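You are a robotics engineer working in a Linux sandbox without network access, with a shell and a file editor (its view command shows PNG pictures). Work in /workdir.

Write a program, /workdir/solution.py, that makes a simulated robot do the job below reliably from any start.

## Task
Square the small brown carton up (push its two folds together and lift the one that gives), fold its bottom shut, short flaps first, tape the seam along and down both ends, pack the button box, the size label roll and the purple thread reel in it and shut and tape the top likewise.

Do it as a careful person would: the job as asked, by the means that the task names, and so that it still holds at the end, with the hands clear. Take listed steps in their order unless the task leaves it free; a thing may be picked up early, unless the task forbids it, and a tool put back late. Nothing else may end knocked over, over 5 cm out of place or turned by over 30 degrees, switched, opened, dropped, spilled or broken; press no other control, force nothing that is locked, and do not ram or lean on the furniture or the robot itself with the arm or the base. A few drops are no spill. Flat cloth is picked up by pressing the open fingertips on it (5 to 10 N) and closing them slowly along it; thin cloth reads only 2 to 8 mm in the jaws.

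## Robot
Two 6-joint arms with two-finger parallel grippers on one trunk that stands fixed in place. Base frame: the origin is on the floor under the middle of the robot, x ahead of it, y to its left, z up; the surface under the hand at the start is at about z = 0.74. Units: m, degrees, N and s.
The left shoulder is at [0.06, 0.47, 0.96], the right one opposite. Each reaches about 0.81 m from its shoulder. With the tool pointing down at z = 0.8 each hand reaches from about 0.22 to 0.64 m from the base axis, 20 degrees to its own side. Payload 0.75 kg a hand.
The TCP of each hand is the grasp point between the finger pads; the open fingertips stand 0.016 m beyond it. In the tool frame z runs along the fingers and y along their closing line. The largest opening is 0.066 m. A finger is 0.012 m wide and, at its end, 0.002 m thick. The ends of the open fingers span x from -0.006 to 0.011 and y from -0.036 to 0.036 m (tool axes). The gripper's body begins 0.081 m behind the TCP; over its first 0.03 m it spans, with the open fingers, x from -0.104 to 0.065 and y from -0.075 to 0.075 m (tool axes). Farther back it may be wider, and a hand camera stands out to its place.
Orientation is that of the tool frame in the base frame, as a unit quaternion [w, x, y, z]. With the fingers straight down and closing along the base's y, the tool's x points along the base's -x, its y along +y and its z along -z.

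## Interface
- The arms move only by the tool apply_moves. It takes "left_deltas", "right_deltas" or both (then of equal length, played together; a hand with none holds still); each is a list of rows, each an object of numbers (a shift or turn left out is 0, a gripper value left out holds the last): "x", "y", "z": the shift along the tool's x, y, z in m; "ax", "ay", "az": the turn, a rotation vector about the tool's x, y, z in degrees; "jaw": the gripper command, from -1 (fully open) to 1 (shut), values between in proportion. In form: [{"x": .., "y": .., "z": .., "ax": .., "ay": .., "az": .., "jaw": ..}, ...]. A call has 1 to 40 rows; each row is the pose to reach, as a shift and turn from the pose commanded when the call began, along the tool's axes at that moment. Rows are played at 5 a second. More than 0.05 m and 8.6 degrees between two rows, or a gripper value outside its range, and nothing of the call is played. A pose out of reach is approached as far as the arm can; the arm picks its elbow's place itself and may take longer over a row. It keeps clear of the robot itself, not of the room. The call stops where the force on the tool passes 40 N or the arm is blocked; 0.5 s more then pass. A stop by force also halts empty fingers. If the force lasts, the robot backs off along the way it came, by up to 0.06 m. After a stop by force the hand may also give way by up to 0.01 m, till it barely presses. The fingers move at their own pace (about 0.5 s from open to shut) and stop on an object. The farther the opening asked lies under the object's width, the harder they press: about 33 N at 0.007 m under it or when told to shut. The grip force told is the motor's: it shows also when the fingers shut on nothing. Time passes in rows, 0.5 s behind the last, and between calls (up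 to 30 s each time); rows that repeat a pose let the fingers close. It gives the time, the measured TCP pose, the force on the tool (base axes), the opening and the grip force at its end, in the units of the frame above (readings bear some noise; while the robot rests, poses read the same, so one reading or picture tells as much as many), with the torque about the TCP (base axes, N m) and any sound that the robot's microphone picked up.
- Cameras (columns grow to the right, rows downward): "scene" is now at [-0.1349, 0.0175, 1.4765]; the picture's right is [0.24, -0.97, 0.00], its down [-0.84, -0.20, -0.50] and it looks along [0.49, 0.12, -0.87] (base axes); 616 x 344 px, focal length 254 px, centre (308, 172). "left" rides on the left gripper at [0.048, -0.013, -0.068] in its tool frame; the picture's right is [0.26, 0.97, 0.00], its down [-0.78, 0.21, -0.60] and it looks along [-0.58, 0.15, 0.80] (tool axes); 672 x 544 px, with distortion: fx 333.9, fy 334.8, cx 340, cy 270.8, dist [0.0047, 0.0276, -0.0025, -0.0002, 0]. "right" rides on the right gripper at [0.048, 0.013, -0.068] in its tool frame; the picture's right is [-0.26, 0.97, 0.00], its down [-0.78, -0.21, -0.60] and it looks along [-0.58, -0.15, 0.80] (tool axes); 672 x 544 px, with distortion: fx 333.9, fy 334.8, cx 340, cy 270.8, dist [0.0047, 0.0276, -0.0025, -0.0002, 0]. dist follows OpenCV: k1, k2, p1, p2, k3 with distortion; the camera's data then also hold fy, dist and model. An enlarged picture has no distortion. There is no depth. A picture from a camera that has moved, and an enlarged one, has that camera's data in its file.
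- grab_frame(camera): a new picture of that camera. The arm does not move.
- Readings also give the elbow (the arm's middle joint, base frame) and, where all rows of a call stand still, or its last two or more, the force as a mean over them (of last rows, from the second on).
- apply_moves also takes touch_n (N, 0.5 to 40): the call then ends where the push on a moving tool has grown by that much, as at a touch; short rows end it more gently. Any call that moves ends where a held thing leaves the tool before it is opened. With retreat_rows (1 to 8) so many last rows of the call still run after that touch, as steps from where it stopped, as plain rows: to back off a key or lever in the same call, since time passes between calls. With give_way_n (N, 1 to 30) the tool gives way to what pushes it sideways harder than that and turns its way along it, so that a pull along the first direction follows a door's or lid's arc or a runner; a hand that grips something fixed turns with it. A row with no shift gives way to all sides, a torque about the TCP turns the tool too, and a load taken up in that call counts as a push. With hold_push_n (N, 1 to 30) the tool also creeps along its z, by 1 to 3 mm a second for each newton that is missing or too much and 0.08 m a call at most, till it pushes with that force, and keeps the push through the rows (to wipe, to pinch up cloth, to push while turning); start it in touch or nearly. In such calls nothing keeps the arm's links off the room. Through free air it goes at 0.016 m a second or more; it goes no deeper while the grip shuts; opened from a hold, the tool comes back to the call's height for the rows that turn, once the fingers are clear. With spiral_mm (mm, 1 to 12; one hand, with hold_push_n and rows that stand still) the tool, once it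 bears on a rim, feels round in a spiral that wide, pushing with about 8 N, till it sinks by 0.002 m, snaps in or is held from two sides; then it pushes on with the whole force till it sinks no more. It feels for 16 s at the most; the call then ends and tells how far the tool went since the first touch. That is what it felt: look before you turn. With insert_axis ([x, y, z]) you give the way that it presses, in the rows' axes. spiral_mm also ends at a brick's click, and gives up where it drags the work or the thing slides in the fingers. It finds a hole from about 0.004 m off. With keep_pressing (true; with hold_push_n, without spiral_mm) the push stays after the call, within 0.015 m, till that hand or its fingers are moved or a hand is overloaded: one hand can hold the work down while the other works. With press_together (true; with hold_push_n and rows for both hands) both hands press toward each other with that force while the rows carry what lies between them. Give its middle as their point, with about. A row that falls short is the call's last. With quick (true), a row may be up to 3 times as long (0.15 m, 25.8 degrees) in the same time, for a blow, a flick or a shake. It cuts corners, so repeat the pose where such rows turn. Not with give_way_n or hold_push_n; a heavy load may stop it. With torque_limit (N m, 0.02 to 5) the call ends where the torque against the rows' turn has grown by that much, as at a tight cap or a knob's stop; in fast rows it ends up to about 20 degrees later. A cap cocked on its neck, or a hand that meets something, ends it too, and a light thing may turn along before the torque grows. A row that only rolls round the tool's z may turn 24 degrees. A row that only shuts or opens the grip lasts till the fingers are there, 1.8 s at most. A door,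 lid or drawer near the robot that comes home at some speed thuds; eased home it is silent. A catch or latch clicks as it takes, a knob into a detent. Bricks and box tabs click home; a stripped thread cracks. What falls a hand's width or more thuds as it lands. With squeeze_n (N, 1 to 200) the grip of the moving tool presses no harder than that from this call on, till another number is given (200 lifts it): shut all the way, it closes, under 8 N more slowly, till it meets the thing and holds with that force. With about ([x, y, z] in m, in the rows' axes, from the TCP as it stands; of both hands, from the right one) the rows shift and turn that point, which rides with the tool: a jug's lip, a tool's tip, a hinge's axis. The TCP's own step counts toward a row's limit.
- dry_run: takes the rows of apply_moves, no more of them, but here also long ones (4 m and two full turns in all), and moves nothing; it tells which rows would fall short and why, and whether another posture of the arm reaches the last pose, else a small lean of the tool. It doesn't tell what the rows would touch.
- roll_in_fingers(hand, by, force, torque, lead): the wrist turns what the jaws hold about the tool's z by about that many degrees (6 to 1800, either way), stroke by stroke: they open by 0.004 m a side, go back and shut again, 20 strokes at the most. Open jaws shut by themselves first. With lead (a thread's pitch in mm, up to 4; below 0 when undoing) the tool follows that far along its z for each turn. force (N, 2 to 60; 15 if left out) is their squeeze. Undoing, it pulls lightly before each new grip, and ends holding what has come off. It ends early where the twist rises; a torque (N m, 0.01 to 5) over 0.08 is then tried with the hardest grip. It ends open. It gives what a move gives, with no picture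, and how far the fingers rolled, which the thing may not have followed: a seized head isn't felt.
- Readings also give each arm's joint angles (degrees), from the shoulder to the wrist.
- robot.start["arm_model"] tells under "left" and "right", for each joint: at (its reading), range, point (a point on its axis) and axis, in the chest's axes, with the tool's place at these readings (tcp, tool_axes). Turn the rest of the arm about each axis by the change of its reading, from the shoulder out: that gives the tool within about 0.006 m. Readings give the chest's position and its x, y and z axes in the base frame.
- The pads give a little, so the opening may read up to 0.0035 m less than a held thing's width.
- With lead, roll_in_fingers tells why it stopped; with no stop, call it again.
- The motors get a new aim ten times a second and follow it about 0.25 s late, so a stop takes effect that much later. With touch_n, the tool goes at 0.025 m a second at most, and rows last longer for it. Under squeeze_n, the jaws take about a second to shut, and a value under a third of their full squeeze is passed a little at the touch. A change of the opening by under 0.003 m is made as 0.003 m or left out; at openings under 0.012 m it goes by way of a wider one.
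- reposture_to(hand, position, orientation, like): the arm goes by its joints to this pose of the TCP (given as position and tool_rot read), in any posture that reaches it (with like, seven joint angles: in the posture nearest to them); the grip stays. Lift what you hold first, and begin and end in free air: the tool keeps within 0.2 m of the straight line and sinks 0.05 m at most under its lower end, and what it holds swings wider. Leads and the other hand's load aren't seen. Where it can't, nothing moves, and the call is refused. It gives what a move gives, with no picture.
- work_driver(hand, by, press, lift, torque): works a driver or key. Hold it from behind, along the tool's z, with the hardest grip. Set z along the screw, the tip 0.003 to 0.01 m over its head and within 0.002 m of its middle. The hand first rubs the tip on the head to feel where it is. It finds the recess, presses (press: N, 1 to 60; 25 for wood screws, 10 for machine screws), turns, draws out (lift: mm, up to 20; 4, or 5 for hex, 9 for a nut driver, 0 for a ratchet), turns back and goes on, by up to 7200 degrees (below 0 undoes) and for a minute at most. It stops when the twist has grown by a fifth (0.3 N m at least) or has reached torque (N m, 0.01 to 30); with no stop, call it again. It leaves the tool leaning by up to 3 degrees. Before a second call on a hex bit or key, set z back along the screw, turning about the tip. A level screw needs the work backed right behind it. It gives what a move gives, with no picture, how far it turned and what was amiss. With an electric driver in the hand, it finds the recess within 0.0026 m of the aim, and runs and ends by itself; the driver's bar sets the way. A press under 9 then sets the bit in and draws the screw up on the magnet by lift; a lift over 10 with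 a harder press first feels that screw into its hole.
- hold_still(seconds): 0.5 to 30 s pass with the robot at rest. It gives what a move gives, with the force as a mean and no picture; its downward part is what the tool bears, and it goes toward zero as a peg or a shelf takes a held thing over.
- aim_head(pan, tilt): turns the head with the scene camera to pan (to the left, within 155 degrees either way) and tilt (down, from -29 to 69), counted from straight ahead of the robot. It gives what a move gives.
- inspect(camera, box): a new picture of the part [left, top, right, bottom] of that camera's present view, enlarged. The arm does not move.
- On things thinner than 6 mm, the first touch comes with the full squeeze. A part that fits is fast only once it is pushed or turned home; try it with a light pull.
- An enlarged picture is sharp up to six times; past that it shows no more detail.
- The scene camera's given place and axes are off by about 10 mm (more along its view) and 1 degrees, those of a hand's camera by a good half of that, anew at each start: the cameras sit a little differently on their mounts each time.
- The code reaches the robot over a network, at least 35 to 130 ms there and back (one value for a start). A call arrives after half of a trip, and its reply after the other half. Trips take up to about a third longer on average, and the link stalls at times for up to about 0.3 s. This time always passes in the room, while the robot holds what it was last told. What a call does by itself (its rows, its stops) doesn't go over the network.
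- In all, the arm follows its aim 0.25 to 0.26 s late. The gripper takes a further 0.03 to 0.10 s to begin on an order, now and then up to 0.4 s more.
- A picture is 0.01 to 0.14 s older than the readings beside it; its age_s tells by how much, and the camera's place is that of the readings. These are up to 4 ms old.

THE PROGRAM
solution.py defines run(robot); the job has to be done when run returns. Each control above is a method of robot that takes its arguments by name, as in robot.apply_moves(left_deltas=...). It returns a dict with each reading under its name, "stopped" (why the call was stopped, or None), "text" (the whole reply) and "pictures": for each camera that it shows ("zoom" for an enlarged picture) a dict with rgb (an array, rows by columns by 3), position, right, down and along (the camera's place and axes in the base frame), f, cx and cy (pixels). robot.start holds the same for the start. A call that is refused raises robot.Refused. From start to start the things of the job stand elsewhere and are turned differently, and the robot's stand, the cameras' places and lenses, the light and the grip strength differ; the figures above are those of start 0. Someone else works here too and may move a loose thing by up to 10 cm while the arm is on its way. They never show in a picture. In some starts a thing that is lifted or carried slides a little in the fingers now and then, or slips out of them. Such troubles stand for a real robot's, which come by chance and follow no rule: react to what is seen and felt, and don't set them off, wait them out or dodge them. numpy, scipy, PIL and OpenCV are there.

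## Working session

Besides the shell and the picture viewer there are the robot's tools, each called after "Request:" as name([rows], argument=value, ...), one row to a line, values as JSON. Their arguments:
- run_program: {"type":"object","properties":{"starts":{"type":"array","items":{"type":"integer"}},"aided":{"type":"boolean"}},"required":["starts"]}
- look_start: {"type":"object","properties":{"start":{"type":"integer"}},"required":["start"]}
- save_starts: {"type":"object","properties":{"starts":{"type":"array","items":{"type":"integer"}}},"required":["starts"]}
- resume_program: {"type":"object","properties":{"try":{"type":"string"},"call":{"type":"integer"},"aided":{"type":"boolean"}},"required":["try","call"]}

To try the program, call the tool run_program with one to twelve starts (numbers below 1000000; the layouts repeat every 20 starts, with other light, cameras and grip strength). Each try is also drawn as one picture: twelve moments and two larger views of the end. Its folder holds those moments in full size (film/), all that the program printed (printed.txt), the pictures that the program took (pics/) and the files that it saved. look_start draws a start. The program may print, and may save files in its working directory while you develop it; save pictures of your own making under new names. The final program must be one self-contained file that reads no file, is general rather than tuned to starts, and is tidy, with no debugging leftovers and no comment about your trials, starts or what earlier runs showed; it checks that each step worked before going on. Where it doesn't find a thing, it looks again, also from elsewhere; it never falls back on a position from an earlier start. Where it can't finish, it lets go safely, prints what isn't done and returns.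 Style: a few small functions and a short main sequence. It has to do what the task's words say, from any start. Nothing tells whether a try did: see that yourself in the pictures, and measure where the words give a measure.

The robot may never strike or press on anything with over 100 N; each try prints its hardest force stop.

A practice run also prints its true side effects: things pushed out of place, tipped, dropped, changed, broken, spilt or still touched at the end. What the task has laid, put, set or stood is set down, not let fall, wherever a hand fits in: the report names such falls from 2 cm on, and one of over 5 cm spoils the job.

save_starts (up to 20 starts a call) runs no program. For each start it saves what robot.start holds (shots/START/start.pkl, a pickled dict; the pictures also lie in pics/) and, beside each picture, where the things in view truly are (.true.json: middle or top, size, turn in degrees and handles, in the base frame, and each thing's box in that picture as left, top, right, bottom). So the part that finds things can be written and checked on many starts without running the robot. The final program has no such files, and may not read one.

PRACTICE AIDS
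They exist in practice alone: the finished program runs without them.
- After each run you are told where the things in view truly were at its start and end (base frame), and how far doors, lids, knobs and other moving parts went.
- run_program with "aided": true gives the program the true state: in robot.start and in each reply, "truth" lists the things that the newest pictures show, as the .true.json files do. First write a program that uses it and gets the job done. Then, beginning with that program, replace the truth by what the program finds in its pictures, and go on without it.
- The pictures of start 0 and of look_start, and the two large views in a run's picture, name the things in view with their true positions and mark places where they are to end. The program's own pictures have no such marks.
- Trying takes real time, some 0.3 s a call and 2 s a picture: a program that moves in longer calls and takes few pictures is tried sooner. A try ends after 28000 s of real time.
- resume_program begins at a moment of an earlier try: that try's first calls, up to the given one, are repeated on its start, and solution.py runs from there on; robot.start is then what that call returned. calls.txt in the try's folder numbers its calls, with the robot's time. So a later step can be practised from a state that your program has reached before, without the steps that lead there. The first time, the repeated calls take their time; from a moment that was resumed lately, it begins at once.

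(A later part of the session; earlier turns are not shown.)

Request:
run_program(starts=[180,181,182,183,184,185,186,187,188,189,192,193], aided=true)

```text
start 180: the program ran to its end; ended at 1699 s after 690 calls; force stops 0; side effects: none; picture: runs/112_start180/film.png
truly, at the start (base frame, m): small brown carton middle [0.434, -0.114, 0.742], turned -102.0 degrees; button box middle [0.364, 0.104, 0.756], turned 82.0 degrees; small brown carton inside top [0.392, -0.105, 0.808], turned -102.0 degrees; size label roll middle [0.465, 0.052, 0.755], turned 161.0 degrees; purple thread reel middle [0.444, 0.179, 0.769], turned -99.0 degrees; small brown carton back wall middle [0.406, -0.24, 0.75], turned to 178.0 degrees (shut 90.0, open 0.0); small brown carton back bottom flap middle [0.326, -0.223, 0.75], turned to 0.0 degrees (shut 90.0, open 0.0); small brown carton back top flap middle [0.485, -0.258, 0.75], turned to 0.0 degrees (shut 90.0, open 0.0); green thumb knob middle [0.399, 0.26, 0.757], turned -90.0 degrees; small brown carton left bottom flap middle [0.364, -0.068, 0.748], turned to 0.0 degrees (shut 90.0, open 0.0); blue thumb knob middle [0.451, 0.26, 0.757], turned -90.0 degrees; small brown carton front bottom flap middle [0.354, -0.096, 0.742], turned to 0.0 degrees (shut 90.0, open 0.0); small brown carton left wall middle [0.44, -0.084, 0.748], turned to 2.0 degrees (shut 90.0, open 0.0); small brown carton front top flap middle [0.513, -0.131, 0.742], turned to 0.0 degrees (shut 90.0, open 0.0); tension spring middle [0.399, 0.31, 0.757], turned -90.0 degrees; small brown carton left top flap middle [0.516, -0.101, 0.748], turned to 0.0 degrees (shut 90.0, open 0.0)
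truly, at the end (base frame, m): small brown carton middle [0.44, -0.081, 0.79], turned -34.0 degrees; button box middle [0.376, -0.101, 0.763], turned 58.0 degrees; small brown carton inside top [0.403, -0.137, 0.748], turned -34.0 degrees; size label roll middle [0.455, -0.123, 0.762], turned -175.0 degrees; purple thread reel middle [0.388, -0.177, 0.774], turned -1.0 degrees; tension spring middle [0.399, 0.31, 0.757], turned -90.0 degrees; green thumb knob middle [0.399, 0.26, 0.757], turned -90.0 degrees; tension spring middle [0.451, 0.31, 0.757], turned -90.0 degrees; eyelet bar middle [0.412, 0.49, 0.75], turned -88.0 degrees; blue thumb knob middle [0.451, 0.26, 0.757], turned -90.0 degrees; yellow t-shirt middle [0.486, -0.657, 0.763], its own corners (two of the hem, then the upper outer ends) [[0.397, -0.677, 0.742], [0.467, -0.736, 0.755], [0.541, -0.745, 0.751], [0.451, -0.556, 0.741]], the middle of its top edge [0.593, -0.69, 0.754], 24% lying open; red tape gun middle [0.485, -0.443, 0.769], turned -7.0 degrees; spring peg board middle [0.477, 0.285, 0.747], turned -90.0 degrees; yellow thumb knob middle [0.503, 0.26, 0.757], turned -90.0 degrees; tension spring middle [0.555, 0.31, 0.757], turned -90.0 degrees; red thumb knob middle [0.555, 0.26, 0.757], turned -90.0 degrees
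truly, parts that move: small brown carton back wall turns from 90 (shut) to 0 (open) degrees: 178 at the start, 47.5 to 178 on the way, 91.8 at the end; small brown carton back bottom flap turns from 90 (shut) to 0 (open) degrees: 0 at the start, -3.8 to 90.4 on the way, 90 at the end; small brown carton back top flap turns from 90 (shut) to 0 (open) degrees: 0 at the start, -1 to 90.4 on the way, 89.1 at the end; small brown carton left bottom flap turns from 90 (shut) to 0 (open) degrees: 0 at the start, -1 to 143.9 on the way, 89.6 at the end; small brown carton front bottom flap turns from 90 (shut) to 0 (open) degrees: 0 at the start, -0.9 to 90.4 on the way, 90 at the end; small brown carton left wall turns from 90 (shut) to 0 (open) degrees: 2 at the start, 2 to 132.5 on the way, 88.2 at the end; small brown carton front top flap turns from 90 (shut) to 0 (open) degrees: 0 at the start, -1.7 to 90.4 on the way, 90.4 at the end; small brown carton left top flap turns from 90 (shut) to 0 (open) degrees: 0 at the start, -0.6 to 140.5 on the way, 90 at the end

start 181: the program ran to its end; ended at 1567 s after 637 calls; force stops 0; side effects: none; picture: runs/112_start181/film.png
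truly, at the start (base frame, m): small brown carton middle [0.378, -0.118, 0.742], turned -87.0 degrees; button box middle [0.283, 0.024, 0.756], turned 83.0 degrees; small brown carton inside top [0.336, -0.12, 0.808], turned -87.0 degrees; size label roll middle [0.378, 0.09, 0.755], turned 88.0 degrees; purple thread reel middle [0.532, 0.101, 0.769], turned 134.0 degrees; small brown carton back wall middle [0.386, -0.247, 0.75], turned to 178.0 degrees (shut 90.0, open 0.0); small brown carton back bottom flap middle [0.305, -0.252, 0.75], turned to 0.0 degrees (shut 90.0, open 0.0); small brown carton back top flap middle [0.467, -0.243, 0.75], turned to 0.0 degrees (shut 90.0, open 0.0); small brown carton left wall middle [0.377, -0.088, 0.748], turned to 2.0 degrees (shut 90.0, open 0.0); small brown carton front bottom flap middle [0.297, -0.123, 0.742], turned to 0.0 degrees (shut 90.0, open 0.0); small brown carton left bottom flap middle [0.299, -0.092, 0.748], turned to 0.0 degrees (shut 90.0, open 0.0); small brown carton front top flap middle [0.46, -0.113, 0.742], turned to 0.0 degrees (shut 90.0, open 0.0); small brown carton left top flap middle [0.454, -0.083, 0.748], turned to 0.0 degrees (shut 90.0, open 0.0); green thumb knob middle [0.349, 0.21, 0.757], turned -90.0 degrees; carton leaflet middle [0.61, -0.165, 0.873], turned -89.0 degrees; blue thumb knob middle [0.401, 0.21, 0.757], turned -90.0 degrees
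truly, at the end (base frame, m): small brown carton middle [0.407, -0.102, 0.79], turned -37.0 degrees; button box middle [0.338, -0.112, 0.763], turned 50.0 degrees; small brown carton inside top [0.367, -0.155, 0.748], turned -37.0 degrees; size label roll middle [0.405, -0.145, 0.761], turned 57.0 degrees; purple thread reel middle [0.351, -0.185, 0.772], turned 156.0 degrees; tension spring middle [0.349, 0.26, 0.757], turned -90.0 degrees; eyelet bar middle [0.362, 0.44, 0.75], turned -88.0 degrees; tension spring middle [0.401, 0.26, 0.757], turned -90.0 degrees; green thumb knob middle [0.349, 0.21, 0.757], turned -90.0 degrees; blue thumb knob middle [0.401, 0.21, 0.757], turned -90.0 degrees; spring peg board middle [0.427, 0.235, 0.747], turned -90.0 degrees; yellow t-shirt middle [0.436, -0.707, 0.763], its own corners (two of the hem, then the upper outer ends) [[0.347, -0.727, 0.742], [0.417, -0.786, 0.755], [0.491, -0.795, 0.751], [0.401, -0.606, 0.741]], the middle of its top edge [0.543, -0.74, 0.754], 24% lying open; yellow thumb knob middle [0.453, 0.21, 0.757], turned -90.0 degrees; red tape gun middle [0.506, -0.475, 0.769], turned -2.0 degrees; tension spring middle [0.505, 0.26, 0.757], turned -90.0 degrees; red thumb knob middle [0.505, 0.21, 0.757], turned -90.0 degrees
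truly, parts that move: small brown carton back wall turns from 90 (shut) to 0 (open) degrees: 178 at the start, 47.4 to 178 on the way, 90.1 at the end; small brown carton back bottom flap turns from 90 (shut) to 0 (open) degrees: 0 at the start, -1.6 to 90.4 on the way, 90 at the end; small brown carton back top flap turns from 90 (shut) to 0 (open) degrees: 0 at the start, -1.5 to 90.4 on the way, 89 at the end; small brown carton left wall turns from 90 (shut) to 0 (open) degrees: 2 at the start, 2 to 132.6 on the way, 89.9 at the end; small brown carton front bottom flap turns from 90 (shut) to 0 (open) degrees: 0 at the start, -1.3 to 90.4 on the way, 90 at the end; small brown carton left bottom flap turns from 90 (shut) to 0 (open) degrees: 0 at the start, -1.4 to 141.5 on the way, 89.6 at the end; small brown carton front top flap turns from 90 (shut) to 0 (open) degrees: 0 at the start, -1.8 to 90.4 on the way, 90.4 at the end; small brown carton left top flap turns from 90 (shut) to 0 (open) degrees: 0 at the start, -0.3 to 141.4 on the way, 90 at the end

start 182: the program ran to its end; ended at 1590 s after 643 calls; force stops 0; side effects: none; picture: runs/112_start182/film.png
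truly, at the start (base frame, m): small brown carton middle [0.354, -0.058, 0.742], turned -89.0 degrees; button box middle [0.325, 0.137, 0.756], turned -84.0 degrees; small brown carton inside top [0.312, -0.059, 0.808], turned -89.0 degrees; size label roll middle [0.445, 0.086, 0.755], turned -168.0 degrees; purple thread reel middle [0.485, 0.166, 0.769], turned -140.0 degrees; small brown carton left wall middle [0.353, -0.028, 0.748], turned to 2.0 degrees (shut 90.0, open 0.0); small brown carton left bottom flap middle [0.276, -0.029, 0.748], turned to 0.0 degrees (shut 90.0, open 0.0); small brown carton back wall middle [0.357, -0.188, 0.75], turned to 178.0 degrees (shut 90.0, open 0.0); small brown carton front bottom flap middle [0.272, -0.06, 0.742], turned to 0.0 degrees (shut 90.0, open 0.0); small brown carton back bottom flap middle [0.275, -0.19, 0.75], turned to 0.0 degrees (shut 90.0, open 0.0); small brown carton left top flap middle [0.43, -0.026, 0.748], turned to 0.0 degrees (shut 90.0, open 0.0); small brown carton front top flap middle [0.435, -0.056, 0.742], turned to 0.0 degrees (shut 90.0, open 0.0); small brown carton back top flap middle [0.438, -0.186, 0.75], turned to 0.0 degrees (shut 90.0, open 0.0); green thumb knob middle [0.349, 0.31, 0.757], turned -90.0 degrees; carton leaflet middle [0.641, -0.063, 0.873], turned -90.0 degrees; blue thumb knob middle [0.401, 0.31, 0.757], turned -90.0 degrees
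truly, at the end (base frame, m): small brown carton middle [0.389, -0.058, 0.79], turned -36.0 degrees; button box middle [0.33, -0.084, 0.763], turned -120.0 degrees; small brown carton inside top [0.35, -0.112, 0.748], turned -36.0 degrees; size label roll middle [0.4, -0.108, 0.762], turned -164.0 degrees; purple thread reel middle [0.335, -0.152, 0.772], turned 9.0 degrees; tension spring middle [0.349, 0.36, 0.757], turned -90.0 degrees; green thumb knob middle [0.349, 0.31, 0.757], turned -90.0 degrees; tension spring middle [0.401, 0.36, 0.757], turned -90.0 degrees; blue thumb knob middle [0.401, 0.31, 0.757], turned -90.0 degrees; yellow t-shirt middle [0.436, -0.607, 0.763], its own corners (two of the hem, then the upper outer ends) [[0.347, -0.627, 0.742], [0.417, -0.686, 0.755], [0.491, -0.695, 0.751], [0.401, -0.506, 0.741]], the middle of its top edge [0.543, -0.64, 0.754], 24% lying open; spring peg board middle [0.427, 0.335, 0.747], turned -90.0 degrees; yellow thumb knob middle [0.453, 0.31, 0.757], turned -90.0 degrees; eyelet bar middle [0.362, 0.54, 0.75], turned -88.0 degrees; tension spring middle [0.505, 0.36, 0.757], turned -90.0 degrees; red thumb knob middle [0.505, 0.31, 0.757], turned -90.0 degrees; red tape gun middle [0.504, -0.374, 0.769], turned 7.0 degrees
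truly, parts that move: small brown carton left wall turns from 90 (shut) to 0 (open) degrees: 2 at the start, 2 to 131.6 on the way, 87.2 at the end; small brown carton left bottom flap turns from 90 (shut) to 0 (open) degrees: 0 at the start, -1.3 to 144.2 on the way, 89.7 at the end; small brown carton back wall turns from 90 (shut) to 0 (open) degrees: 178 at the start, 48.4 to 178 on the way, 92.8 at the end; small brown carton front bottom flap turns from 90 (shut) to 0 (open) degrees: 0 at the start, -1.4 to 90.4 on the way, 90 at the end; small brown carton back bottom flap turns from 90 (shut) to 0 (open) degrees: 0 at the start, -2.7 to 90.4 on the way, 90 at the end; small brown carton left top flap turns from 90 (shut) to 0 (open) degrees: 0 at the start, -0.9 to 144.3 on the way, 90 at the end; small brown carton front top flap turns from 90 (shut) to 0 (open) degrees: 0 at the start, -1.5 to 90.4 on the way, 90.4 at the end; small brown carton back top flap turns from 90 (shut) to 0 (open) degrees: 0 at the start, -2.4 to 90.4 on the way, 89.2 at the end

start 183: the program ran to its end; ended at 1569 s after 622 calls; force stops 0; side effects: none; picture: runs/112_start183/film.png
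truly, at the start (base frame, m): small brown carton middle [0.347, -0.129, 0.742], turned -100.0 degrees; button box middle [0.437, 0.129, 0.756], turned 27.0 degrees; small brown carton inside top [0.306, -0.122, 0.808], turned -100.0 degrees; size label roll middle [0.311, 0.056, 0.755], turned 44.0 degrees; purple thread reel middle [0.454, 0.019, 0.769], turned 68.0 degrees; small brown carton back wall middle [0.326, -0.258, 0.75], turned to 178.0 degrees (shut 90.0, open 0.0); small brown carton back top flap middle [0.406, -0.271, 0.75], turned to 0.0 degrees (shut 90.0, open 0.0); small brown carton left wall middle [0.352, -0.1, 0.748], turned to 2.0 degrees (shut 90.0, open 0.0); small brown carton front top flap middle [0.428, -0.143, 0.742], turned to 0.0 degrees (shut 90.0, open 0.0); small brown carton left top flap middle [0.429, -0.113, 0.748], turned to 0.0 degrees (shut 90.0, open 0.0); small brown carton back bottom flap middle [0.246, -0.244, 0.75], turned to 0.0 degrees (shut 90.0, open 0.0); small brown carton front bottom flap middle [0.267, -0.116, 0.742], turned to 0.0 degrees (shut 90.0, open 0.0); small brown carton left bottom flap middle [0.276, -0.087, 0.748], turned to 0.0 degrees (shut 90.0, open 0.0); carton leaflet middle [0.639, -0.16, 0.873], turned -91.0 degrees; green thumb knob middle [0.349, 0.21, 0.757], turned -90.0 degrees; blue thumb knob middle [0.401, 0.21, 0.757], turned -90.0 degrees
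truly, at the end (base frame, m): small brown carton middle [0.399, -0.109, 0.79], turned -34.0 degrees; button box middle [0.334, -0.127, 0.763], turned -124.0 degrees; small brown carton inside top [0.362, -0.164, 0.748], turned -34.0 degrees; size label roll middle [0.414, -0.156, 0.762], turned 133.0 degrees; purple thread reel middle [0.349, -0.198, 0.772], turned -94.0 degrees; tension spring middle [0.349, 0.26, 0.757], turned -90.0 degrees; eyelet bar middle [0.362, 0.44, 0.75], turned -88.0 degrees; tension spring middle [0.401, 0.26, 0.757], turned -90.0 degrees; green thumb knob middle [0.349, 0.21, 0.757], turned -90.0 degrees; blue thumb knob middle [0.401, 0.21, 0.757], turned -90.0 degrees; tension spring middle [0.453, 0.26, 0.757], turned -90.0 degrees; red tape gun middle [0.46, -0.487, 0.769], turned 8.0 degrees; spring peg board middle [0.427, 0.235, 0.747], turned -90.0 degrees; yellow t-shirt middle [0.436, -0.707, 0.763], its own corners (two of the hem, then the upper outer ends) [[0.347, -0.727, 0.742], [0.417, -0.786, 0.755], [0.491, -0.795, 0.751], [0.401, -0.606, 0.741]], the middle of its top edge [0.543, -0.74, 0.754], 24% lying open; yellow thumb knob middle [0.453, 0.21, 0.757], turned -90.0 degrees; tension spring middle [0.505, 0.26, 0.757], turned -90.0 degrees
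truly, parts that move: small brown carton back wall turns from 90 (shut) to 0 (open) degrees: 178 at the start, 47.5 to 178 on the way, 90.9 at the end; small brown carton back top flap turns from 90 (shut) to 0 (open) degrees: 0 at the start, -1.3 to 90.4 on the way, 89.1 at the end; small brown carton left wall turns from 90 (shut) to 0 (open) degrees: 2 at the start, 2 to 132.5 on the way, 89.1 at the end; small brown carton front top flap turns from 90 (shut) to 0 (open) degrees: 0 at the start, -1.5 to 90.4 on the way, 90.4 at the end; small brown carton left top flap turns from 90 (shut) to 0 (open) degrees: 0 at the start, -0.4 to 142.9 on the way, 90 at the end; small brown carton back bottom flap turns from 90 (shut) to 0 (open) degrees: 0 at the start, -1.4 to 90.4 on the way, 90 at the end; small brown carton front bottom flap turns from 90 (shut) to 0 (open) degrees: 0 at the start, -1.4 to 90.4 on the way, 90 at the end; small brown carton left bottom flap turns from 90 (shut) to 0 (open) degrees: 0 at the start, -1.4 to 143.9 on the way, 89.7 at the end

start 184: the program ran to its end; ended at 1482 s after 593 calls; force stops 0; side effects: none; picture: runs/112_start184/film.png
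truly, at the start (base frame, m): small brown carton middle [0.355, -0.106, 0.742], turned -96.0 degrees; button box middle [0.285, 0.063, 0.756], turned -98.0 degrees; small brown carton inside top [0.313, -0.101, 0.808], turned -96.0 degrees; size label roll middle [0.39, 0.07, 0.755], turned 93.0 degrees; purple thread reel middle [0.518, 0.094, 0.769], turned -23.0 degrees; blue thumb knob middle [0.401, 0.21, 0.757], turned -90.0 degrees; yellow thumb knob middle [0.453, 0.21, 0.757], turned -90.0 degrees; green thumb knob middle [0.349, 0.21, 0.757], turned -90.0 degrees; carton leaflet middle [0.603, -0.179, 0.873], turned -91.0 degrees; small brown carton back top flap middle [0.423, -0.243, 0.75], turned to 0.0 degrees (shut 90.0, open 0.0); red thumb knob middle [0.505, 0.21, 0.757], turned -90.0 degrees; spring peg board middle [0.427, 0.235, 0.747], turned -90.0 degrees; tension spring middle [0.401, 0.26, 0.757], turned -90.0 degrees; tension spring middle [0.453, 0.26, 0.757], turned -90.0 degrees; tension spring middle [0.349, 0.26, 0.757], turned -90.0 degrees; small brown carton back wall middle [0.342, -0.235, 0.75], turned to 178.0 degrees (shut 90.0, open 0.0)
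truly, at the end (base frame, m): small brown carton middle [0.371, -0.063, 0.79], turned -38.0 degrees; size label roll middle [0.377, -0.117, 0.762], turned 55.0 degrees; purple thread reel middle [0.316, -0.159, 0.774], turned -8.0 degrees; tension spring middle [0.349, 0.26, 0.757], turned -90.0 degrees; eyelet bar middle [0.362, 0.44, 0.75], turned -88.0 degrees; tension spring middle [0.401, 0.26, 0.757], turned -90.0 degrees; green thumb knob middle [0.349, 0.21, 0.757], turned -90.0 degrees; blue thumb knob middle [0.401, 0.21, 0.757], turned -90.0 degrees; red tape gun middle [0.439, -0.507, 0.769], turned -10.0 degrees; tension spring middle [0.453, 0.26, 0.757], turned -90.0 degrees; spring peg board middle [0.427, 0.235, 0.747], turned -90.0 degrees; yellow thumb knob middle [0.453, 0.21, 0.757], turned -90.0 degrees; yellow t-shirt middle [0.436, -0.707, 0.763], its own corners (two of the hem, then the upper outer ends) [[0.347, -0.727, 0.742], [0.417, -0.786, 0.755], [0.491, -0.795, 0.751], [0.401, -0.606, 0.741]], the middle of its top edge [0.543, -0.74, 0.754], 24% lying open; tension spring middle [0.505, 0.26, 0.757], turned -90.0 degrees; red thumb knob middle [0.505, 0.21, 0.757], turned -90.0 degrees
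truly, parts that move: small brown carton back top flap turns from 90 (shut) to 0 (open) degrees: 0 at the start, -1.6 to 90.4 on the way, 89.9 at the end; small brown carton back wall turns from 90 (shut) to 0 (open) degrees: 178 at the start, 46.9 to 178 on the way, 91.8 at the end; small brown carton back bottom flap turns from 90 (shut) to 0 (open) degrees: 0 at the start, -1.6 to 90.4 on the way, 90 at the end; small brown carton left bottom flap turns from 90 (shut) to 0 (open) degrees: 0 at the start, -1.1 to 139.8 on the way, 89.7 at the end; small brown carton left wall turns from 90 (shut) to 0 (open) degrees: 2 at the start, 2 to 133.1 on the way, 88.2 at the end; small brown carton left top flap turns from 90 (shut) to 0 (open) degrees: 0 at the start, -0.8 to 141.4 on the way, 90.3 at the end; small brown carton front top flap turns from 90 (shut) to 0 (open) degrees: 0 at the start, -1.4 to 90.4 on the way, 90.4 at the end; small brown carton front bottom flap turns from 90 (shut) to 0 (open) degrees: 0 at the start, -1.5 to 90.4 on the way, 90 at the end

start 185: the program ran to its end; ended at 2747 s after 1122 calls; force stops 0; side effects: none; picture: runs/112_start185/film.png
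truly, at the start (base frame, m): small brown carton middle [0.392, -0.161, 0.742], turned -92.0 degrees; button box middle [0.299, -0.001, 0.756], turned -90.0 degrees; small brown carton inside top [0.35, -0.16, 0.808], turned -92.0 degrees; size label roll middle [0.407, 0.067, 0.755], turned 43.0 degrees; purple thread reel middle [0.492, 0.034, 0.769], turned 34.0 degrees; green thumb knob middle [0.349, 0.21, 0.757], turned -90.0 degrees; small brown carton back top flap middle [0.47, -0.293, 0.75], turned to 0.0 degrees (shut 90.0, open 0.0); small brown carton back wall middle [0.388, -0.291, 0.75], turned to 178.0 degrees (shut 90.0, open 0.0); small brown carton left bottom flap middle [0.316, -0.129, 0.748], turned to 0.0 degrees (shut 90.0, open 0.0); blue thumb knob middle [0.401, 0.21, 0.757], turned -90.0 degrees; small brown carton left wall middle [0.393, -0.131, 0.748], turned to 2.0 degrees (shut 90.0, open 0.0); red tape gun middle [0.431, -0.475, 0.769], turned 5.0 degrees; yellow thumb knob middle [0.453, 0.21, 0.757], turned -90.0 degrees; small brown carton back bottom flap middle [0.307, -0.288, 0.75], turned to 0.0 degrees (shut 90.0, open 0.0); small brown carton left top flap middle [0.47, -0.133, 0.748], turned to 0.0 degrees (shut 90.0, open 0.0); small brown carton front bottom flap middle [0.311, -0.159, 0.742], turned to 0.0 degrees (shut 90.0, open 0.0)
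truly, at the end (base frame, m): small brown carton middle [0.327, -0.25, 0.79], turned 147.0 degrees; button box middle [0.334, -0.155, 0.763], turned -125.0 degrees; small brown carton inside top [0.363, -0.194, 0.748], turned 147.0 degrees; size label roll middle [0.413, -0.182, 0.762], turned 17.0 degrees; purple thread reel middle [0.346, -0.224, 0.772], turned -167.0 degrees; tension spring middle [0.349, 0.26, 0.757], turned -90.0 degrees; eyelet bar middle [0.362, 0.44, 0.75], turned -88.0 degrees; small brown carton front top flap middle [0.327, -0.25, 0.871], turned to 0.2 degrees (shut 90.0, open 0.0); tension spring middle [0.401, 0.26, 0.757], turned -90.0 degrees; green thumb knob middle [0.349, 0.21, 0.757], turned -90.0 degrees; red tape gun middle [0.447, -0.474, 0.769], turned 7.0 degrees; blue thumb knob middle [0.401, 0.21, 0.757], turned -90.0 degrees; tension spring middle [0.453, 0.26, 0.757], turned -90.0 degrees; spring peg board middle [0.427, 0.235, 0.747], turned -90.0 degrees; yellow t-shirt middle [0.436, -0.707, 0.763], its own corners (two of the hem, then the upper outer ends) [[0.347, -0.727, 0.742], [0.417, -0.786, 0.755], [0.491, -0.795, 0.751], [0.401, -0.606, 0.741]], the middle of its top edge [0.543, -0.74, 0.754], 24% lying open; yellow thumb knob middle [0.453, 0.21, 0.757], turned -90.0 degrees
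truly, parts that move: small brown carton back top flap turns from 90 (shut) to 0 (open) degrees: 0 at the start, -3 to 90.7 on the way, 53.4 at the end; small brown carton back wall turns from 90 (shut) to 0 (open) degrees: 178 at the start, 46.6 to 178 on the way, 92.1 at the end; small brown carton left bottom flap turns from 90 (shut) to 0 (open) degrees: 0 at the start, 0 to 147.7 on the way, 89.7 at the end; small brown carton left wall turns from 90 (shut) to 0 (open) degrees: 2 at the start, 2 to 133.4 on the way, 87.9 at the end; small brown carton back bottom flap turns from 90 (shut) to 0 (open) degrees: 0 at the start, -1.5 to 90.4 on the way, 90 at the end; small brown carton left top flap turns from 90 (shut) to 0 (open) degrees: 0 at the start, -1.4 to 143.6 on the way, 86.8 at the end; small brown carton front bottom flap turns from 90 (shut) to 0 (open) degrees: 0 at the start, -0.9 to 90.6 on the way, 90 at the end; small brown carton front top flap turns from 90 (shut) to 0 (open) degrees: 0 at the start, -1.1 to 6.3 on the way, 0.2 at the end

start 186: the program ran to its end; ended at 1562 s after 621 calls; force stops 0; side effects: none; picture: runs/112_start186/film.png
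truly, at the start (base frame, m): small brown carton middle [0.477, -0.115, 0.742], turned -90.0 degrees; button box middle [0.369, 0.05, 0.756], turned -152.0 degrees; small brown carton inside top [0.435, -0.115, 0.808], turned -90.0 degrees; size label roll middle [0.498, 0.131, 0.755], turned 73.0 degrees; purple thread reel middle [0.507, 0.04, 0.769], turned -40.0 degrees; small brown carton front bottom flap middle [0.396, -0.115, 0.742], turned to 0.0 degrees (shut 90.0, open 0.0); small brown carton left bottom flap middle [0.4, -0.085, 0.748], turned to 0.0 degrees (shut 90.0, open 0.0); small brown carton back bottom flap middle [0.396, -0.245, 0.75], turned to 0.0 degrees (shut 90.0, open 0.0); small brown carton left wall middle [0.477, -0.085, 0.748], turned to 2.0 degrees (shut 90.0, open 0.0); small brown carton back wall middle [0.477, -0.245, 0.75], turned to 178.0 degrees (shut 90.0, open 0.0); green thumb knob middle [0.449, 0.21, 0.757], turned -90.0 degrees; tension spring middle [0.449, 0.26, 0.757], turned -90.0 degrees; blue thumb knob middle [0.501, 0.21, 0.757], turned -90.0 degrees; small brown carton left top flap middle [0.554, -0.085, 0.748], turned to 0.0 degrees (shut 90.0, open 0.0); small brown carton front top flap middle [0.558, -0.115, 0.742], turned to 0.0 degrees (shut 90.0, open 0.0); small brown carton back top flap middle [0.558, -0.245, 0.75], turned to 0.0 degrees (shut 90.0, open 0.0)
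truly, at the end (base frame, m): small brown carton middle [0.446, -0.073, 0.79], turned -34.0 degrees; button box middle [0.389, -0.087, 0.763], turned -123.0 degrees; small brown carton inside top [0.408, -0.128, 0.748], turned -34.0 degrees; size label roll middle [0.46, -0.12, 0.762], turned 140.0 degrees; purple thread reel middle [0.399, -0.162, 0.772], turned 156.0 degrees; tension spring middle [0.449, 0.26, 0.757], turned -90.0 degrees; eyelet bar middle [0.462, 0.44, 0.75], turned -88.0 degrees; green thumb knob middle [0.449, 0.21, 0.757], turned -90.0 degrees; tension spring middle [0.501, 0.26, 0.757], turned -90.0 degrees; blue thumb knob middle [0.501, 0.21, 0.757], turned -90.0 degrees; red tape gun middle [0.533, -0.458, 0.769], turned 10.0 degrees; spring peg board middle [0.527, 0.235, 0.747], turned -90.0 degrees; tension spring middle [0.553, 0.26, 0.757], turned -90.0 degrees; yellow t-shirt middle [0.536, -0.707, 0.763], its own corners (two of the hem, then the upper outer ends) [[0.447, -0.727, 0.742], [0.517, -0.786, 0.755], [0.591, -0.795, 0.751], [0.501, -0.606, 0.741]], the middle of its top edge [0.643, -0.74, 0.754], 24% lying open
truly, parts that move: small brown carton front bottom flap turns from 90 (shut) to 0 (open) degrees: 0 at the start, -1.2 to 90.4 on the way, 90 at the end; small brown carton left bottom flap turns from 90 (shut) to 0 (open) degrees: 0 at the start, -1.2 to 143.6 on the way, 89.7 at the end; small brown carton back bottom flap turns from 90 (shut) to 0 (open) degrees: 0 at the start, -3 to 90.4 on the way, 90 at the end; small brown carton left wall turns from 90 (shut) to 0 (open) degrees: 2 at the start, 2 to 134 on the way, 88.3 at the end; small brown carton back wall turns from 90 (shut) to 0 (open) degrees: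 178 at the start, 46 to 178 on the way, 91.7 at the end; small brown carton left top flap turns from 90 (shut) to 0 (open) degrees: 0 at the start, -0.3 to 141.4 on the way, 90 at the end; small brown carton front top flap turns from 90 (shut) to 0 (open) degrees: 0 at the start, -1.4 to 90.4 on the way, 90.4 at the end; small brown carton back top flap turns from 90 (shut) to 0 (open) degrees: 0 at the start, -0.8 to 90.4 on the way, 90 at the end

start 187: the program ran to its end; ended at 1612 s after 672 calls; force stops 0; side effects: none; picture: runs/112_start187/film.png
truly, at the start (base frame, m): small brown carton middle [0.427, 0.035, 0.742], turned -90.0 degrees; button box middle [0.323, 0.178, 0.756], turned 143.0 degrees; small brown carton inside top [0.385, 0.035, 0.808], turned -90.0 degrees; size label roll middle [0.447, 0.23, 0.755], turned -90.0 degrees; purple thread reel middle [0.593, 0.256, 0.769], turned 13.0 degrees; green thumb knob middle [0.399, 0.36, 0.757], turned -90.0 degrees; small brown carton back bottom flap middle [0.346, -0.095, 0.75], turned to 0.0 degrees (shut 90.0, open 0.0); blue thumb knob middle [0.451, 0.36, 0.757], turned -90.0 degrees; small brown carton back wall middle [0.427, -0.095, 0.75], turned to 178.0 degrees (shut 90.0, open 0.0); small brown carton front bottom flap middle [0.346, 0.035, 0.742], turned to 0.0 degrees (shut 90.0, open 0.0); small brown carton left bottom flap middle [0.35, 0.065, 0.748], turned to 0.0 degrees (shut 90.0, open 0.0); tension spring middle [0.399, 0.41, 0.757], turned -90.0 degrees; yellow thumb knob middle [0.503, 0.36, 0.757], turned -90.0 degrees; small brown carton left wall middle [0.427, 0.065, 0.748], turned to 2.0 degrees (shut 90.0, open 0.0); tension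 spring middle [0.451, 0.41, 0.757], turned -90.0 degrees; spring peg board middle [0.477, 0.385, 0.747], turned -90.0 degrees
truly, at the end (base frame, m): small brown carton middle [0.433, -0.058, 0.79], turned -37.0 degrees; button box middle [0.376, -0.072, 0.763], turned 50.0 degrees; size label roll middle [0.45, -0.108, 0.762], turned 118.0 degrees; purple thread reel middle [0.381, -0.146, 0.772], turned -2.0 degrees; green thumb knob middle [0.399, 0.36, 0.757], turned -90.0 degrees; tension spring middle [0.399, 0.41, 0.757], turned -90.0 degrees; blue thumb knob middle [0.451, 0.36, 0.757], turned -90.0 degrees; tension spring middle [0.451, 0.41, 0.757], turned -90.0 degrees; yellow t-shirt middle [0.486, -0.557, 0.763], its own corners (two of the hem, then the upper outer ends) [[0.397, -0.577, 0.742], [0.467, -0.636, 0.755], [0.541, -0.645, 0.751], [0.451, -0.456, 0.741]], the middle of its top edge [0.593, -0.59, 0.754], 24% lying open; spring peg board middle [0.477, 0.385, 0.747], turned -90.0 degrees; yellow thumb knob middle [0.503, 0.36, 0.757], turned -90.0 degrees; tension spring middle [0.503, 0.41, 0.757], turned -90.0 degrees; eyelet bar middle [0.412, 0.59, 0.75], turned -88.0 degrees; red thumb knob middle [0.555, 0.36, 0.757], turned -90.0 degrees; tension spring middle [0.555, 0.41, 0.757], turned -90.0 degrees; red tape gun middle [0.472, -0.317, 0.769], turned 7.0 degrees
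truly, parts that move: small brown carton back bottom flap turns from 90 (shut) to 0 (open) degrees: 0 at the start, -4.1 to 90.4 on the way, 90 at the end; small brown carton back wall turns from 90 (shut) to 0 (open) degrees: 178 at the start, 45.7 to 178 on the way, 92.6 at the end; small brown carton front bottom flap turns from 90 (shut) to 0 (open) degrees: 0 at the start, -0.7 to 90.4 on the way, 90 at the end; small brown carton left bottom flap turns from 90 (shut) to 0 (open) degrees: 0 at the start, -0.4 to 144.2 on the way, 89.7 at the end; small brown carton left wall turns from 90 (shut) to 0 (open) degrees: 2 at the start, 2 to 134.3 on the way, 87.4 at the end; small brown carton back top flap turns from 90 (shut) to 0 (open) degrees: 0 at the start, -1.2 to 90.4 on the way, 89.9 at the end; small brown carton left top flap turns from 90 (shut) to 0 (open) degrees: 0 at the start, -1 to 143.1 on the way, 90 at the end; small brown carton front top flap turns from 90 (shut) to 0 (open) degrees: 0 at the start, -1.5 to 90.4 on the way, 90.4 at the end

start 188: the program ran to its end; ended at 1499 s after 584 calls; force stops 0; side effects: none; picture: runs/112_start188/film.png
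truly, at the start (base frame, m): small brown carton middle [0.353, -0.155, 0.742], turned -84.0 degrees; button box middle [0.515, 0.116, 0.756], turned 68.0 degrees; small brown carton inside top [0.311, -0.159, 0.808], turned -84.0 degrees; size label roll middle [0.369, 0.071, 0.755], turned -30.0 degrees; purple thread reel middle [0.497, 0.021, 0.769], turned 119.0 degrees; small brown carton back wall middle [0.366, -0.284, 0.75], turned to 178.0 degrees (shut 90.0, open 0.0); small brown carton back bottom flap middle [0.285, -0.292, 0.75], turned to 0.0 degrees (shut 90.0, open 0.0); small brown carton back top flap middle [0.447, -0.276, 0.75], turned to 0.0 degrees (shut 90.0, open 0.0); small brown carton left wall middle [0.35, -0.125, 0.748], turned to 2.0 degrees (shut 90.0, open 0.0); small brown carton front bottom flap middle [0.272, -0.163, 0.742], turned to 0.0 degrees (shut 90.0, open 0.0); small brown carton left bottom flap middle [0.273, -0.133, 0.748], turned to 0.0 degrees (shut 90.0, open 0.0); small brown carton front top flap middle [0.434, -0.147, 0.742], turned to 0.0 degrees (shut 90.0, open 0.0); small brown carton left top flap middle [0.427, -0.117, 0.748], turned to 0.0 degrees (shut 90.0, open 0.0); green thumb knob middle [0.349, 0.21, 0.757], turned -90.0 degrees; carton leaflet middle [0.636, -0.16, 0.873], turned -90.0 degrees; blue thumb knob middle [0.401, 0.21, 0.757], turned -90.0 degrees
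truly, at the end (base frame, m): small brown carton middle [0.384, -0.09, 0.79], turned -32.0 degrees; button box middle [0.33, -0.105, 0.763], turned 61.0 degrees; small brown carton inside top [0.348, -0.147, 0.748], turned -32.0 degrees; size label roll middle [0.397, -0.138, 0.762], turned -26.0 degrees; purple thread reel middle [0.345, -0.177, 0.772], turned -81.0 degrees; tension spring middle [0.349, 0.26, 0.757], turned -90.0 degrees; eyelet bar middle [0.362, 0.44, 0.75], turned -88.0 degrees; tension spring middle [0.401, 0.26, 0.757], turned -90.0 degrees; green thumb knob middle [0.349, 0.21, 0.757], turned -90.0 degrees; blue thumb knob middle [0.401, 0.21, 0.757], turned -90.0 degrees; tension spring middle [0.453, 0.26, 0.757], turned -90.0 degrees; spring peg board middle [0.427, 0.235, 0.747], turned -90.0 degrees; yellow thumb knob middle [0.453, 0.21, 0.757], turned -90.0 degrees; yellow t-shirt middle [0.436, -0.707, 0.763], its own corners (two of the hem, then the upper outer ends) [[0.347, -0.727, 0.742], [0.417, -0.786, 0.755], [0.491, -0.795, 0.751], [0.401, -0.606, 0.741]], the middle of its top edge [0.543, -0.74, 0.754], 24% lying open; tension spring middle [0.505, 0.26, 0.757], turned -90.0 degrees; red thumb knob middle [0.505, 0.21, 0.757], turned -90.0 degrees
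truly, parts that move: small brown carton back wall turns from 90 (shut) to 0 (open) degrees: 178 at the start, 46.2 to 178 on the way, 92.8 at the end; small brown carton back bottom flap turns from 90 (shut) to 0 (open) degrees: 0 at the start, -1.4 to 90.4 on the way, 90 at the end; small brown carton back top flap turns from 90 (shut) to 0 (open) degrees: 0 at the start, -3 to 90.5 on the way, 90 at the end; small brown carton left wall turns from 90 (shut) to 0 (open) degrees: 2 at the start, 2 to 133.8 on the way, 87.2 at the end; small brown carton front bottom flap turns from 90 (shut) to 0 (open) degrees: 0 at the start, -1.3 to 90.4 on the way, 90 at the end; small brown carton left bottom flap turns from 90 (shut) to 0 (open) degrees: 0 at the start, -5.6 to 146.4 on the way, 89.7 at the end; small brown carton front top flap turns from 90 (shut) to 0 (open) degrees: 0 at the start, -2.4 to 90.4 on the way, 90.4 at the end; small brown carton left top flap turns from 90 (shut) to 0 (open) degrees: 0 at the start, -1.1 to 145 on the way, 90.1 at the end

start 189: the program ran to its end; ended at 1693 s after 688 calls; force stops 0; side effects: none; picture: runs/112_start189/film.png
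truly, at the start (base frame, m): small brown carton middle [0.392, -0.007, 0.742], turned -91.0 degrees; button box middle [0.338, 0.154, 0.756], turned -165.0 degrees; small brown carton inside top [0.35, -0.006, 0.808], turned -91.0 degrees; size label roll middle [0.476, 0.189, 0.755], turned 77.0 degrees; purple thread reel middle [0.55, 0.195, 0.769], turned -101.0 degrees; small brown carton back bottom flap middle [0.308, -0.135, 0.75], turned to 0.0 degrees (shut 90.0, open 0.0); small brown carton back wall middle [0.389, -0.137, 0.75], turned to 178.0 degrees (shut 90.0, open 0.0); tension spring middle [0.451, 0.36, 0.757], turned -90.0 degrees; tension spring middle [0.503, 0.36, 0.757], turned -90.0 degrees; small brown carton front bottom flap middle [0.311, -0.005, 0.742], turned to 0.0 degrees (shut 90.0, open 0.0); blue thumb knob middle [0.451, 0.31, 0.757], turned -90.0 degrees; yellow thumb knob middle [0.503, 0.31, 0.757], turned -90.0 degrees; small brown carton left bottom flap middle [0.315, 0.025, 0.748], turned to 0.0 degrees (shut 90.0, open 0.0); small brown carton left wall middle [0.393, 0.023, 0.748], turned to 2.0 degrees (shut 90.0, open 0.0); tension spring middle [0.399, 0.36, 0.757], turned -90.0 degrees; spring peg board middle [0.477, 0.335, 0.747], turned -90.0 degrees
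truly, at the end (base frame, m): small brown carton middle [0.413, -0.05, 0.79], turned -34.0 degrees; size label roll middle [0.423, -0.099, 0.762], turned -11.0 degrees; purple thread reel middle [0.365, -0.142, 0.774], turned 158.0 degrees; tension spring middle [0.399, 0.36, 0.757], turned -90.0 degrees; green thumb knob middle [0.399, 0.31, 0.757], turned -90.0 degrees; tension spring middle [0.451, 0.36, 0.757], turned -90.0 degrees; blue thumb knob middle [0.451, 0.31, 0.757], turned -90.0 degrees; yellow t-shirt middle [0.486, -0.607, 0.763], its own corners (two of the hem, then the upper outer ends) [[0.397, -0.627, 0.742], [0.467, -0.686, 0.755], [0.541, -0.695, 0.751], [0.451, -0.506, 0.741]], the middle of its top edge [0.593, -0.64, 0.754], 24% lying open; spring peg board middle [0.477, 0.335, 0.747], turned -90.0 degrees; red tape gun middle [0.439, -0.383, 0.769], turned 10.0 degrees; tension spring middle [0.503, 0.36, 0.757], turned -90.0 degrees; eyelet bar middle [0.412, 0.54, 0.75], turned -88.0 degrees; yellow thumb knob middle [0.503, 0.31, 0.757], turned -90.0 degrees; tension spring middle [0.555, 0.36, 0.757], turned -90.0 degrees; red thumb knob middle [0.555, 0.31, 0.757], turned -90.0 degrees
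truly, parts that move: small brown carton back bottom flap turns from 90 (shut) to 0 (open) degrees: 0 at the start, -2 to 90.4 on the way, 90 at the end; small brown carton back wall turns from 90 (shut) to 0 (open) degrees: 178 at the start, 48.1 to 178 on the way, 91.9 at the end; small brown carton front bottom flap turns from 90 (shut) to 0 (open) degrees: 0 at the start, -1.5 to 90.4 on the way, 90 at the end; small brown carton left bottom flap turns from 90 (shut) to 0 (open) degrees: 0 at the start, -0.4 to 143.8 on the way, 89.6 at the end; small brown carton left wall turns from 90 (shut) to 0 (open) degrees: 2 at the start, 2 to 131.9 on the way, 88.1 at the end; small brown carton left top flap turns from 90 (shut) to 0 (open) degrees: 0 at the start, -0.3 to 143.2 on the way, 90 at the end; small brown carton front top flap turns from 90 (shut) to 0 (open) degrees: 0 at the start, -1.5 to 90.4 on the way, 90.4 at the end; small brown carton back top flap turns from 90 (shut) to 0 (open) degrees: 0 at the start, -1.3 to 90.4 on the way, 88.8 at the end

start 192: the program ran to its end; ended at 1521 s after 600 calls; force stops 0; side effects: none; picture: runs/112_start192/film.png
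truly, at the start (base frame, m): small brown carton middle [0.387, -0.248, 0.742], turned -98.0 degrees; button box middle [0.328, 0.02, 0.756], turned -165.0 degrees; small brown carton inside top [0.346, -0.243, 0.808], turned -98.0 degrees; size label roll middle [0.367, -0.063, 0.755], turned 95.0 degrees; purple thread reel middle [0.52, -0.057, 0.769], turned -29.0 degrees; small brown carton back wall middle [0.369, -0.377, 0.75], turned to 178.0 degrees (shut 90.0, open 0.0); small brown carton back top flap middle [0.45, -0.388, 0.75], turned to 0.0 degrees (shut 90.0, open 0.0); green thumb knob middle [0.399, 0.11, 0.757], turned -90.0 degrees; small brown carton back bottom flap middle [0.289, -0.366, 0.75], turned to 0.0 degrees (shut 90.0, open 0.0); red tape gun middle [0.462, -0.558, 0.769], turned 5.0 degrees; blue thumb knob middle [0.451, 0.11, 0.757], turned -90.0 degrees; tension spring middle [0.399, 0.16, 0.757], turned -90.0 degrees; yellow thumb knob middle [0.503, 0.11, 0.757], turned -90.0 degrees; tension spring middle [0.451, 0.16, 0.757], turned -90.0 degrees; spring peg board middle [0.477, 0.135, 0.747], turned -90.0 degrees; small brown carton front top flap middle [0.468, -0.26, 0.742], turned to 0.0 degrees (shut 90.0, open 0.0)
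truly, at the end (base frame, m): small brown carton middle [0.435, -0.089, 0.79], turned -32.0 degrees; button box middle [0.378, -0.107, 0.763], turned -123.0 degrees; small brown carton inside top [0.4, -0.146, 0.748], turned -32.0 degrees; size label roll middle [0.45, -0.143, 0.762], turned 126.0 degrees; purple thread reel middle [0.394, -0.175, 0.774], turned 156.0 degrees; eyelet bar middle [0.412, 0.34, 0.75], turned -88.0 degrees; red tape gun middle [0.465, -0.558, 0.769], turned 4.0 degrees; tension spring middle [0.399, 0.16, 0.757], turned -90.0 degrees; tension spring middle [0.451, 0.16, 0.757], turned -90.0 degrees; green thumb knob middle [0.399, 0.11, 0.757], turned -90.0 degrees; disc peg board middle [0.477, 0.545, 0.753], turned -90.0 degrees; blue thumb knob middle [0.451, 0.11, 0.757], turned -90.0 degrees; tension spring middle [0.503, 0.16, 0.757], turned -90.0 degrees
truly, parts that move: small brown carton back wall turns from 90 (shut) to 0 (open) degrees: 178 at the start, 46.3 to 178 on the way, 91.4 at the end; small brown carton back top flap turns from 90 (shut) to 0 (open) degrees: 0 at the start, -1.2 to 90.5 on the way, 89.6 at the end; small brown carton back bottom flap turns from 90 (shut) to 0 (open) degrees: 0 at the start, -3.1 to 90.4 on the way, 90 at the end; small brown carton front top flap turns from 90 (shut) to 0 (open) degrees: 0 at the start, -1.6 to 90.4 on the way, 90.4 at the end; small brown carton front bottom flap turns from 90 (shut) to 0 (open) degrees: 0 at the start, -1 to 90.4 on the way, 90 at the end; small brown carton left bottom flap turns from 90 (shut) to 0 (open) degrees: 0 at the start, -1.1 to 143.5 on the way, 89.7 at the end; small brown carton left wall turns from 90 (shut) to 0 (open) degrees: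 2 at the start, 2 to 133.7 on the way, 88.6 at the end; small brown carton left top flap turns from 90 (shut) to 0 (open) degrees: 0 at the start, -0.4 to 145.1 on the way, 90 at the end

start 193: the program ran to its end; ended at 1626 s after 679 calls; force stops 0; side effects: none; picture: runs/112_start193/film.png
truly, at the start (base frame, m): button box middle [0.572, 0.003, 0.756], turned -18.0 degrees; small brown carton inside top [0.321, -0.253, 0.808], turned -73.0 degrees; size label roll middle [0.294, -0.04, 0.755], turned -21.0 degrees; purple thread reel middle [0.391, -0.043, 0.769], turned -178.0 degrees; disc peg board middle [0.427, 0.545, 0.753], turned -90.0 degrees; small brown carton back bottom flap middle [0.322, -0.389, 0.75], turned to 0.0 degrees (shut 90.0, open 0.0); small brown carton back wall middle [0.4, -0.365, 0.75], turned to 178.0 degrees (shut 90.0, open 0.0); small brown carton back top flap middle [0.478, -0.341, 0.75], turned to 0.0 degrees (shut 90.0, open 0.0); small brown carton front bottom flap middle [0.284, -0.265, 0.742], turned to 0.0 degrees (shut 90.0, open 0.0); guide bridge middle [0.332, 0.775, 0.748], turned -87.0 degrees; small brown carton left bottom flap middle [0.279, -0.235, 0.748], turned to 0.0 degrees (shut 90.0, open 0.0); small brown carton left wall middle [0.353, -0.212, 0.748], turned to 2.0 degrees (shut 90.0, open 0.0); red tape gun middle [0.404, -0.568, 0.769], turned 10.0 degrees; small brown carton front top flap middle [0.439, -0.217, 0.742], turned to 0.0 degrees (shut 90.0, open 0.0); small brown carton left top flap middle [0.427, -0.189, 0.748], turned to 0.0 degrees (shut 90.0, open 0.0); eyelet bar middle [0.362, 0.34, 0.75], turned -88.0 degrees
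truly, at the end (base frame, m): small brown carton middle [0.422, -0.136, 0.79], turned -34.0 degrees; eyelet bar middle [0.362, 0.34, 0.75], turned -88.0 degrees; red tape gun middle [0.413, -0.567, 0.769], turned 11.0 degrees; disc peg board middle [0.427, 0.545, 0.753], turned -90.0 degrees; green thumb knob middle [0.349, 0.11, 0.757], turned -90.0 degrees; small brown carton back top flap middle [0.369, -0.222, 0.838], turned to 90.0 degrees (shut 90.0, open 0.0); small brown carton back wall middle [0.351, -0.25, 0.79], turned to 91.9 degrees (shut 90.0, open 0.0); blue thumb knob middle [0.401, 0.11, 0.757], turned -90.0 degrees; spring peg board middle [0.427, 0.135, 0.747], turned -90.0 degrees; small brown carton right top flap middle [0.439, -0.229, 0.834], turned to 90.0 degrees (shut 90.0, open 0.0); yellow thumb knob middle [0.453, 0.11, 0.757], turned -90.0 degrees; yellow t-shirt middle [0.436, -0.807, 0.763], its own corners (two of the hem, then the upper outer ends) [[0.347, -0.827, 0.742], [0.417, -0.886, 0.755], [0.491, -0.895, 0.751], [0.401, -0.706, 0.741]], the middle of its top edge [0.543, -0.84, 0.754], 24% lying open
truly, parts that move: small brown carton back bottom flap turns from 90 (shut) to 0 (open) degrees: 0 at the start, -0.8 to 90.4 on the way, 90 at the end; small brown carton back wall turns from 90 (shut) to 0 (open) degrees: 178 at the start, 46.3 to 178 on the way, 91.9 at the end; small brown carton back top flap turns from 90 (shut) to 0 (open) degrees: 0 at the start, -2.3 to 90.4 on the way, 90 at the end; small brown carton front bottom flap turns from 90 (shut) to 0 (open) degrees: 0 at the start, -1.3 to 90.4 on the way, 90 at the end; small brown carton left bottom flap turns from 90 (shut) to 0 (open) degrees: 0 at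 the start, -0.6 to 140.6 on the way, 89.6 at the end; small brown carton left wall turns from 90 (shut) to 0 (open) degrees: 2 at the start, 2 to 133.7 on the way, 88.1 at the end; small brown carton front top flap turns from 90 (shut) to 0 (open) degrees: 0 at the start, -1.4 to 90.4 on the way, 90.4 at the end; small brown carton left top flap turns from 90 (shut) to 0 (open) degrees: 0 at the start, -1.7 to 143.6 on the way, 90 at the end
```

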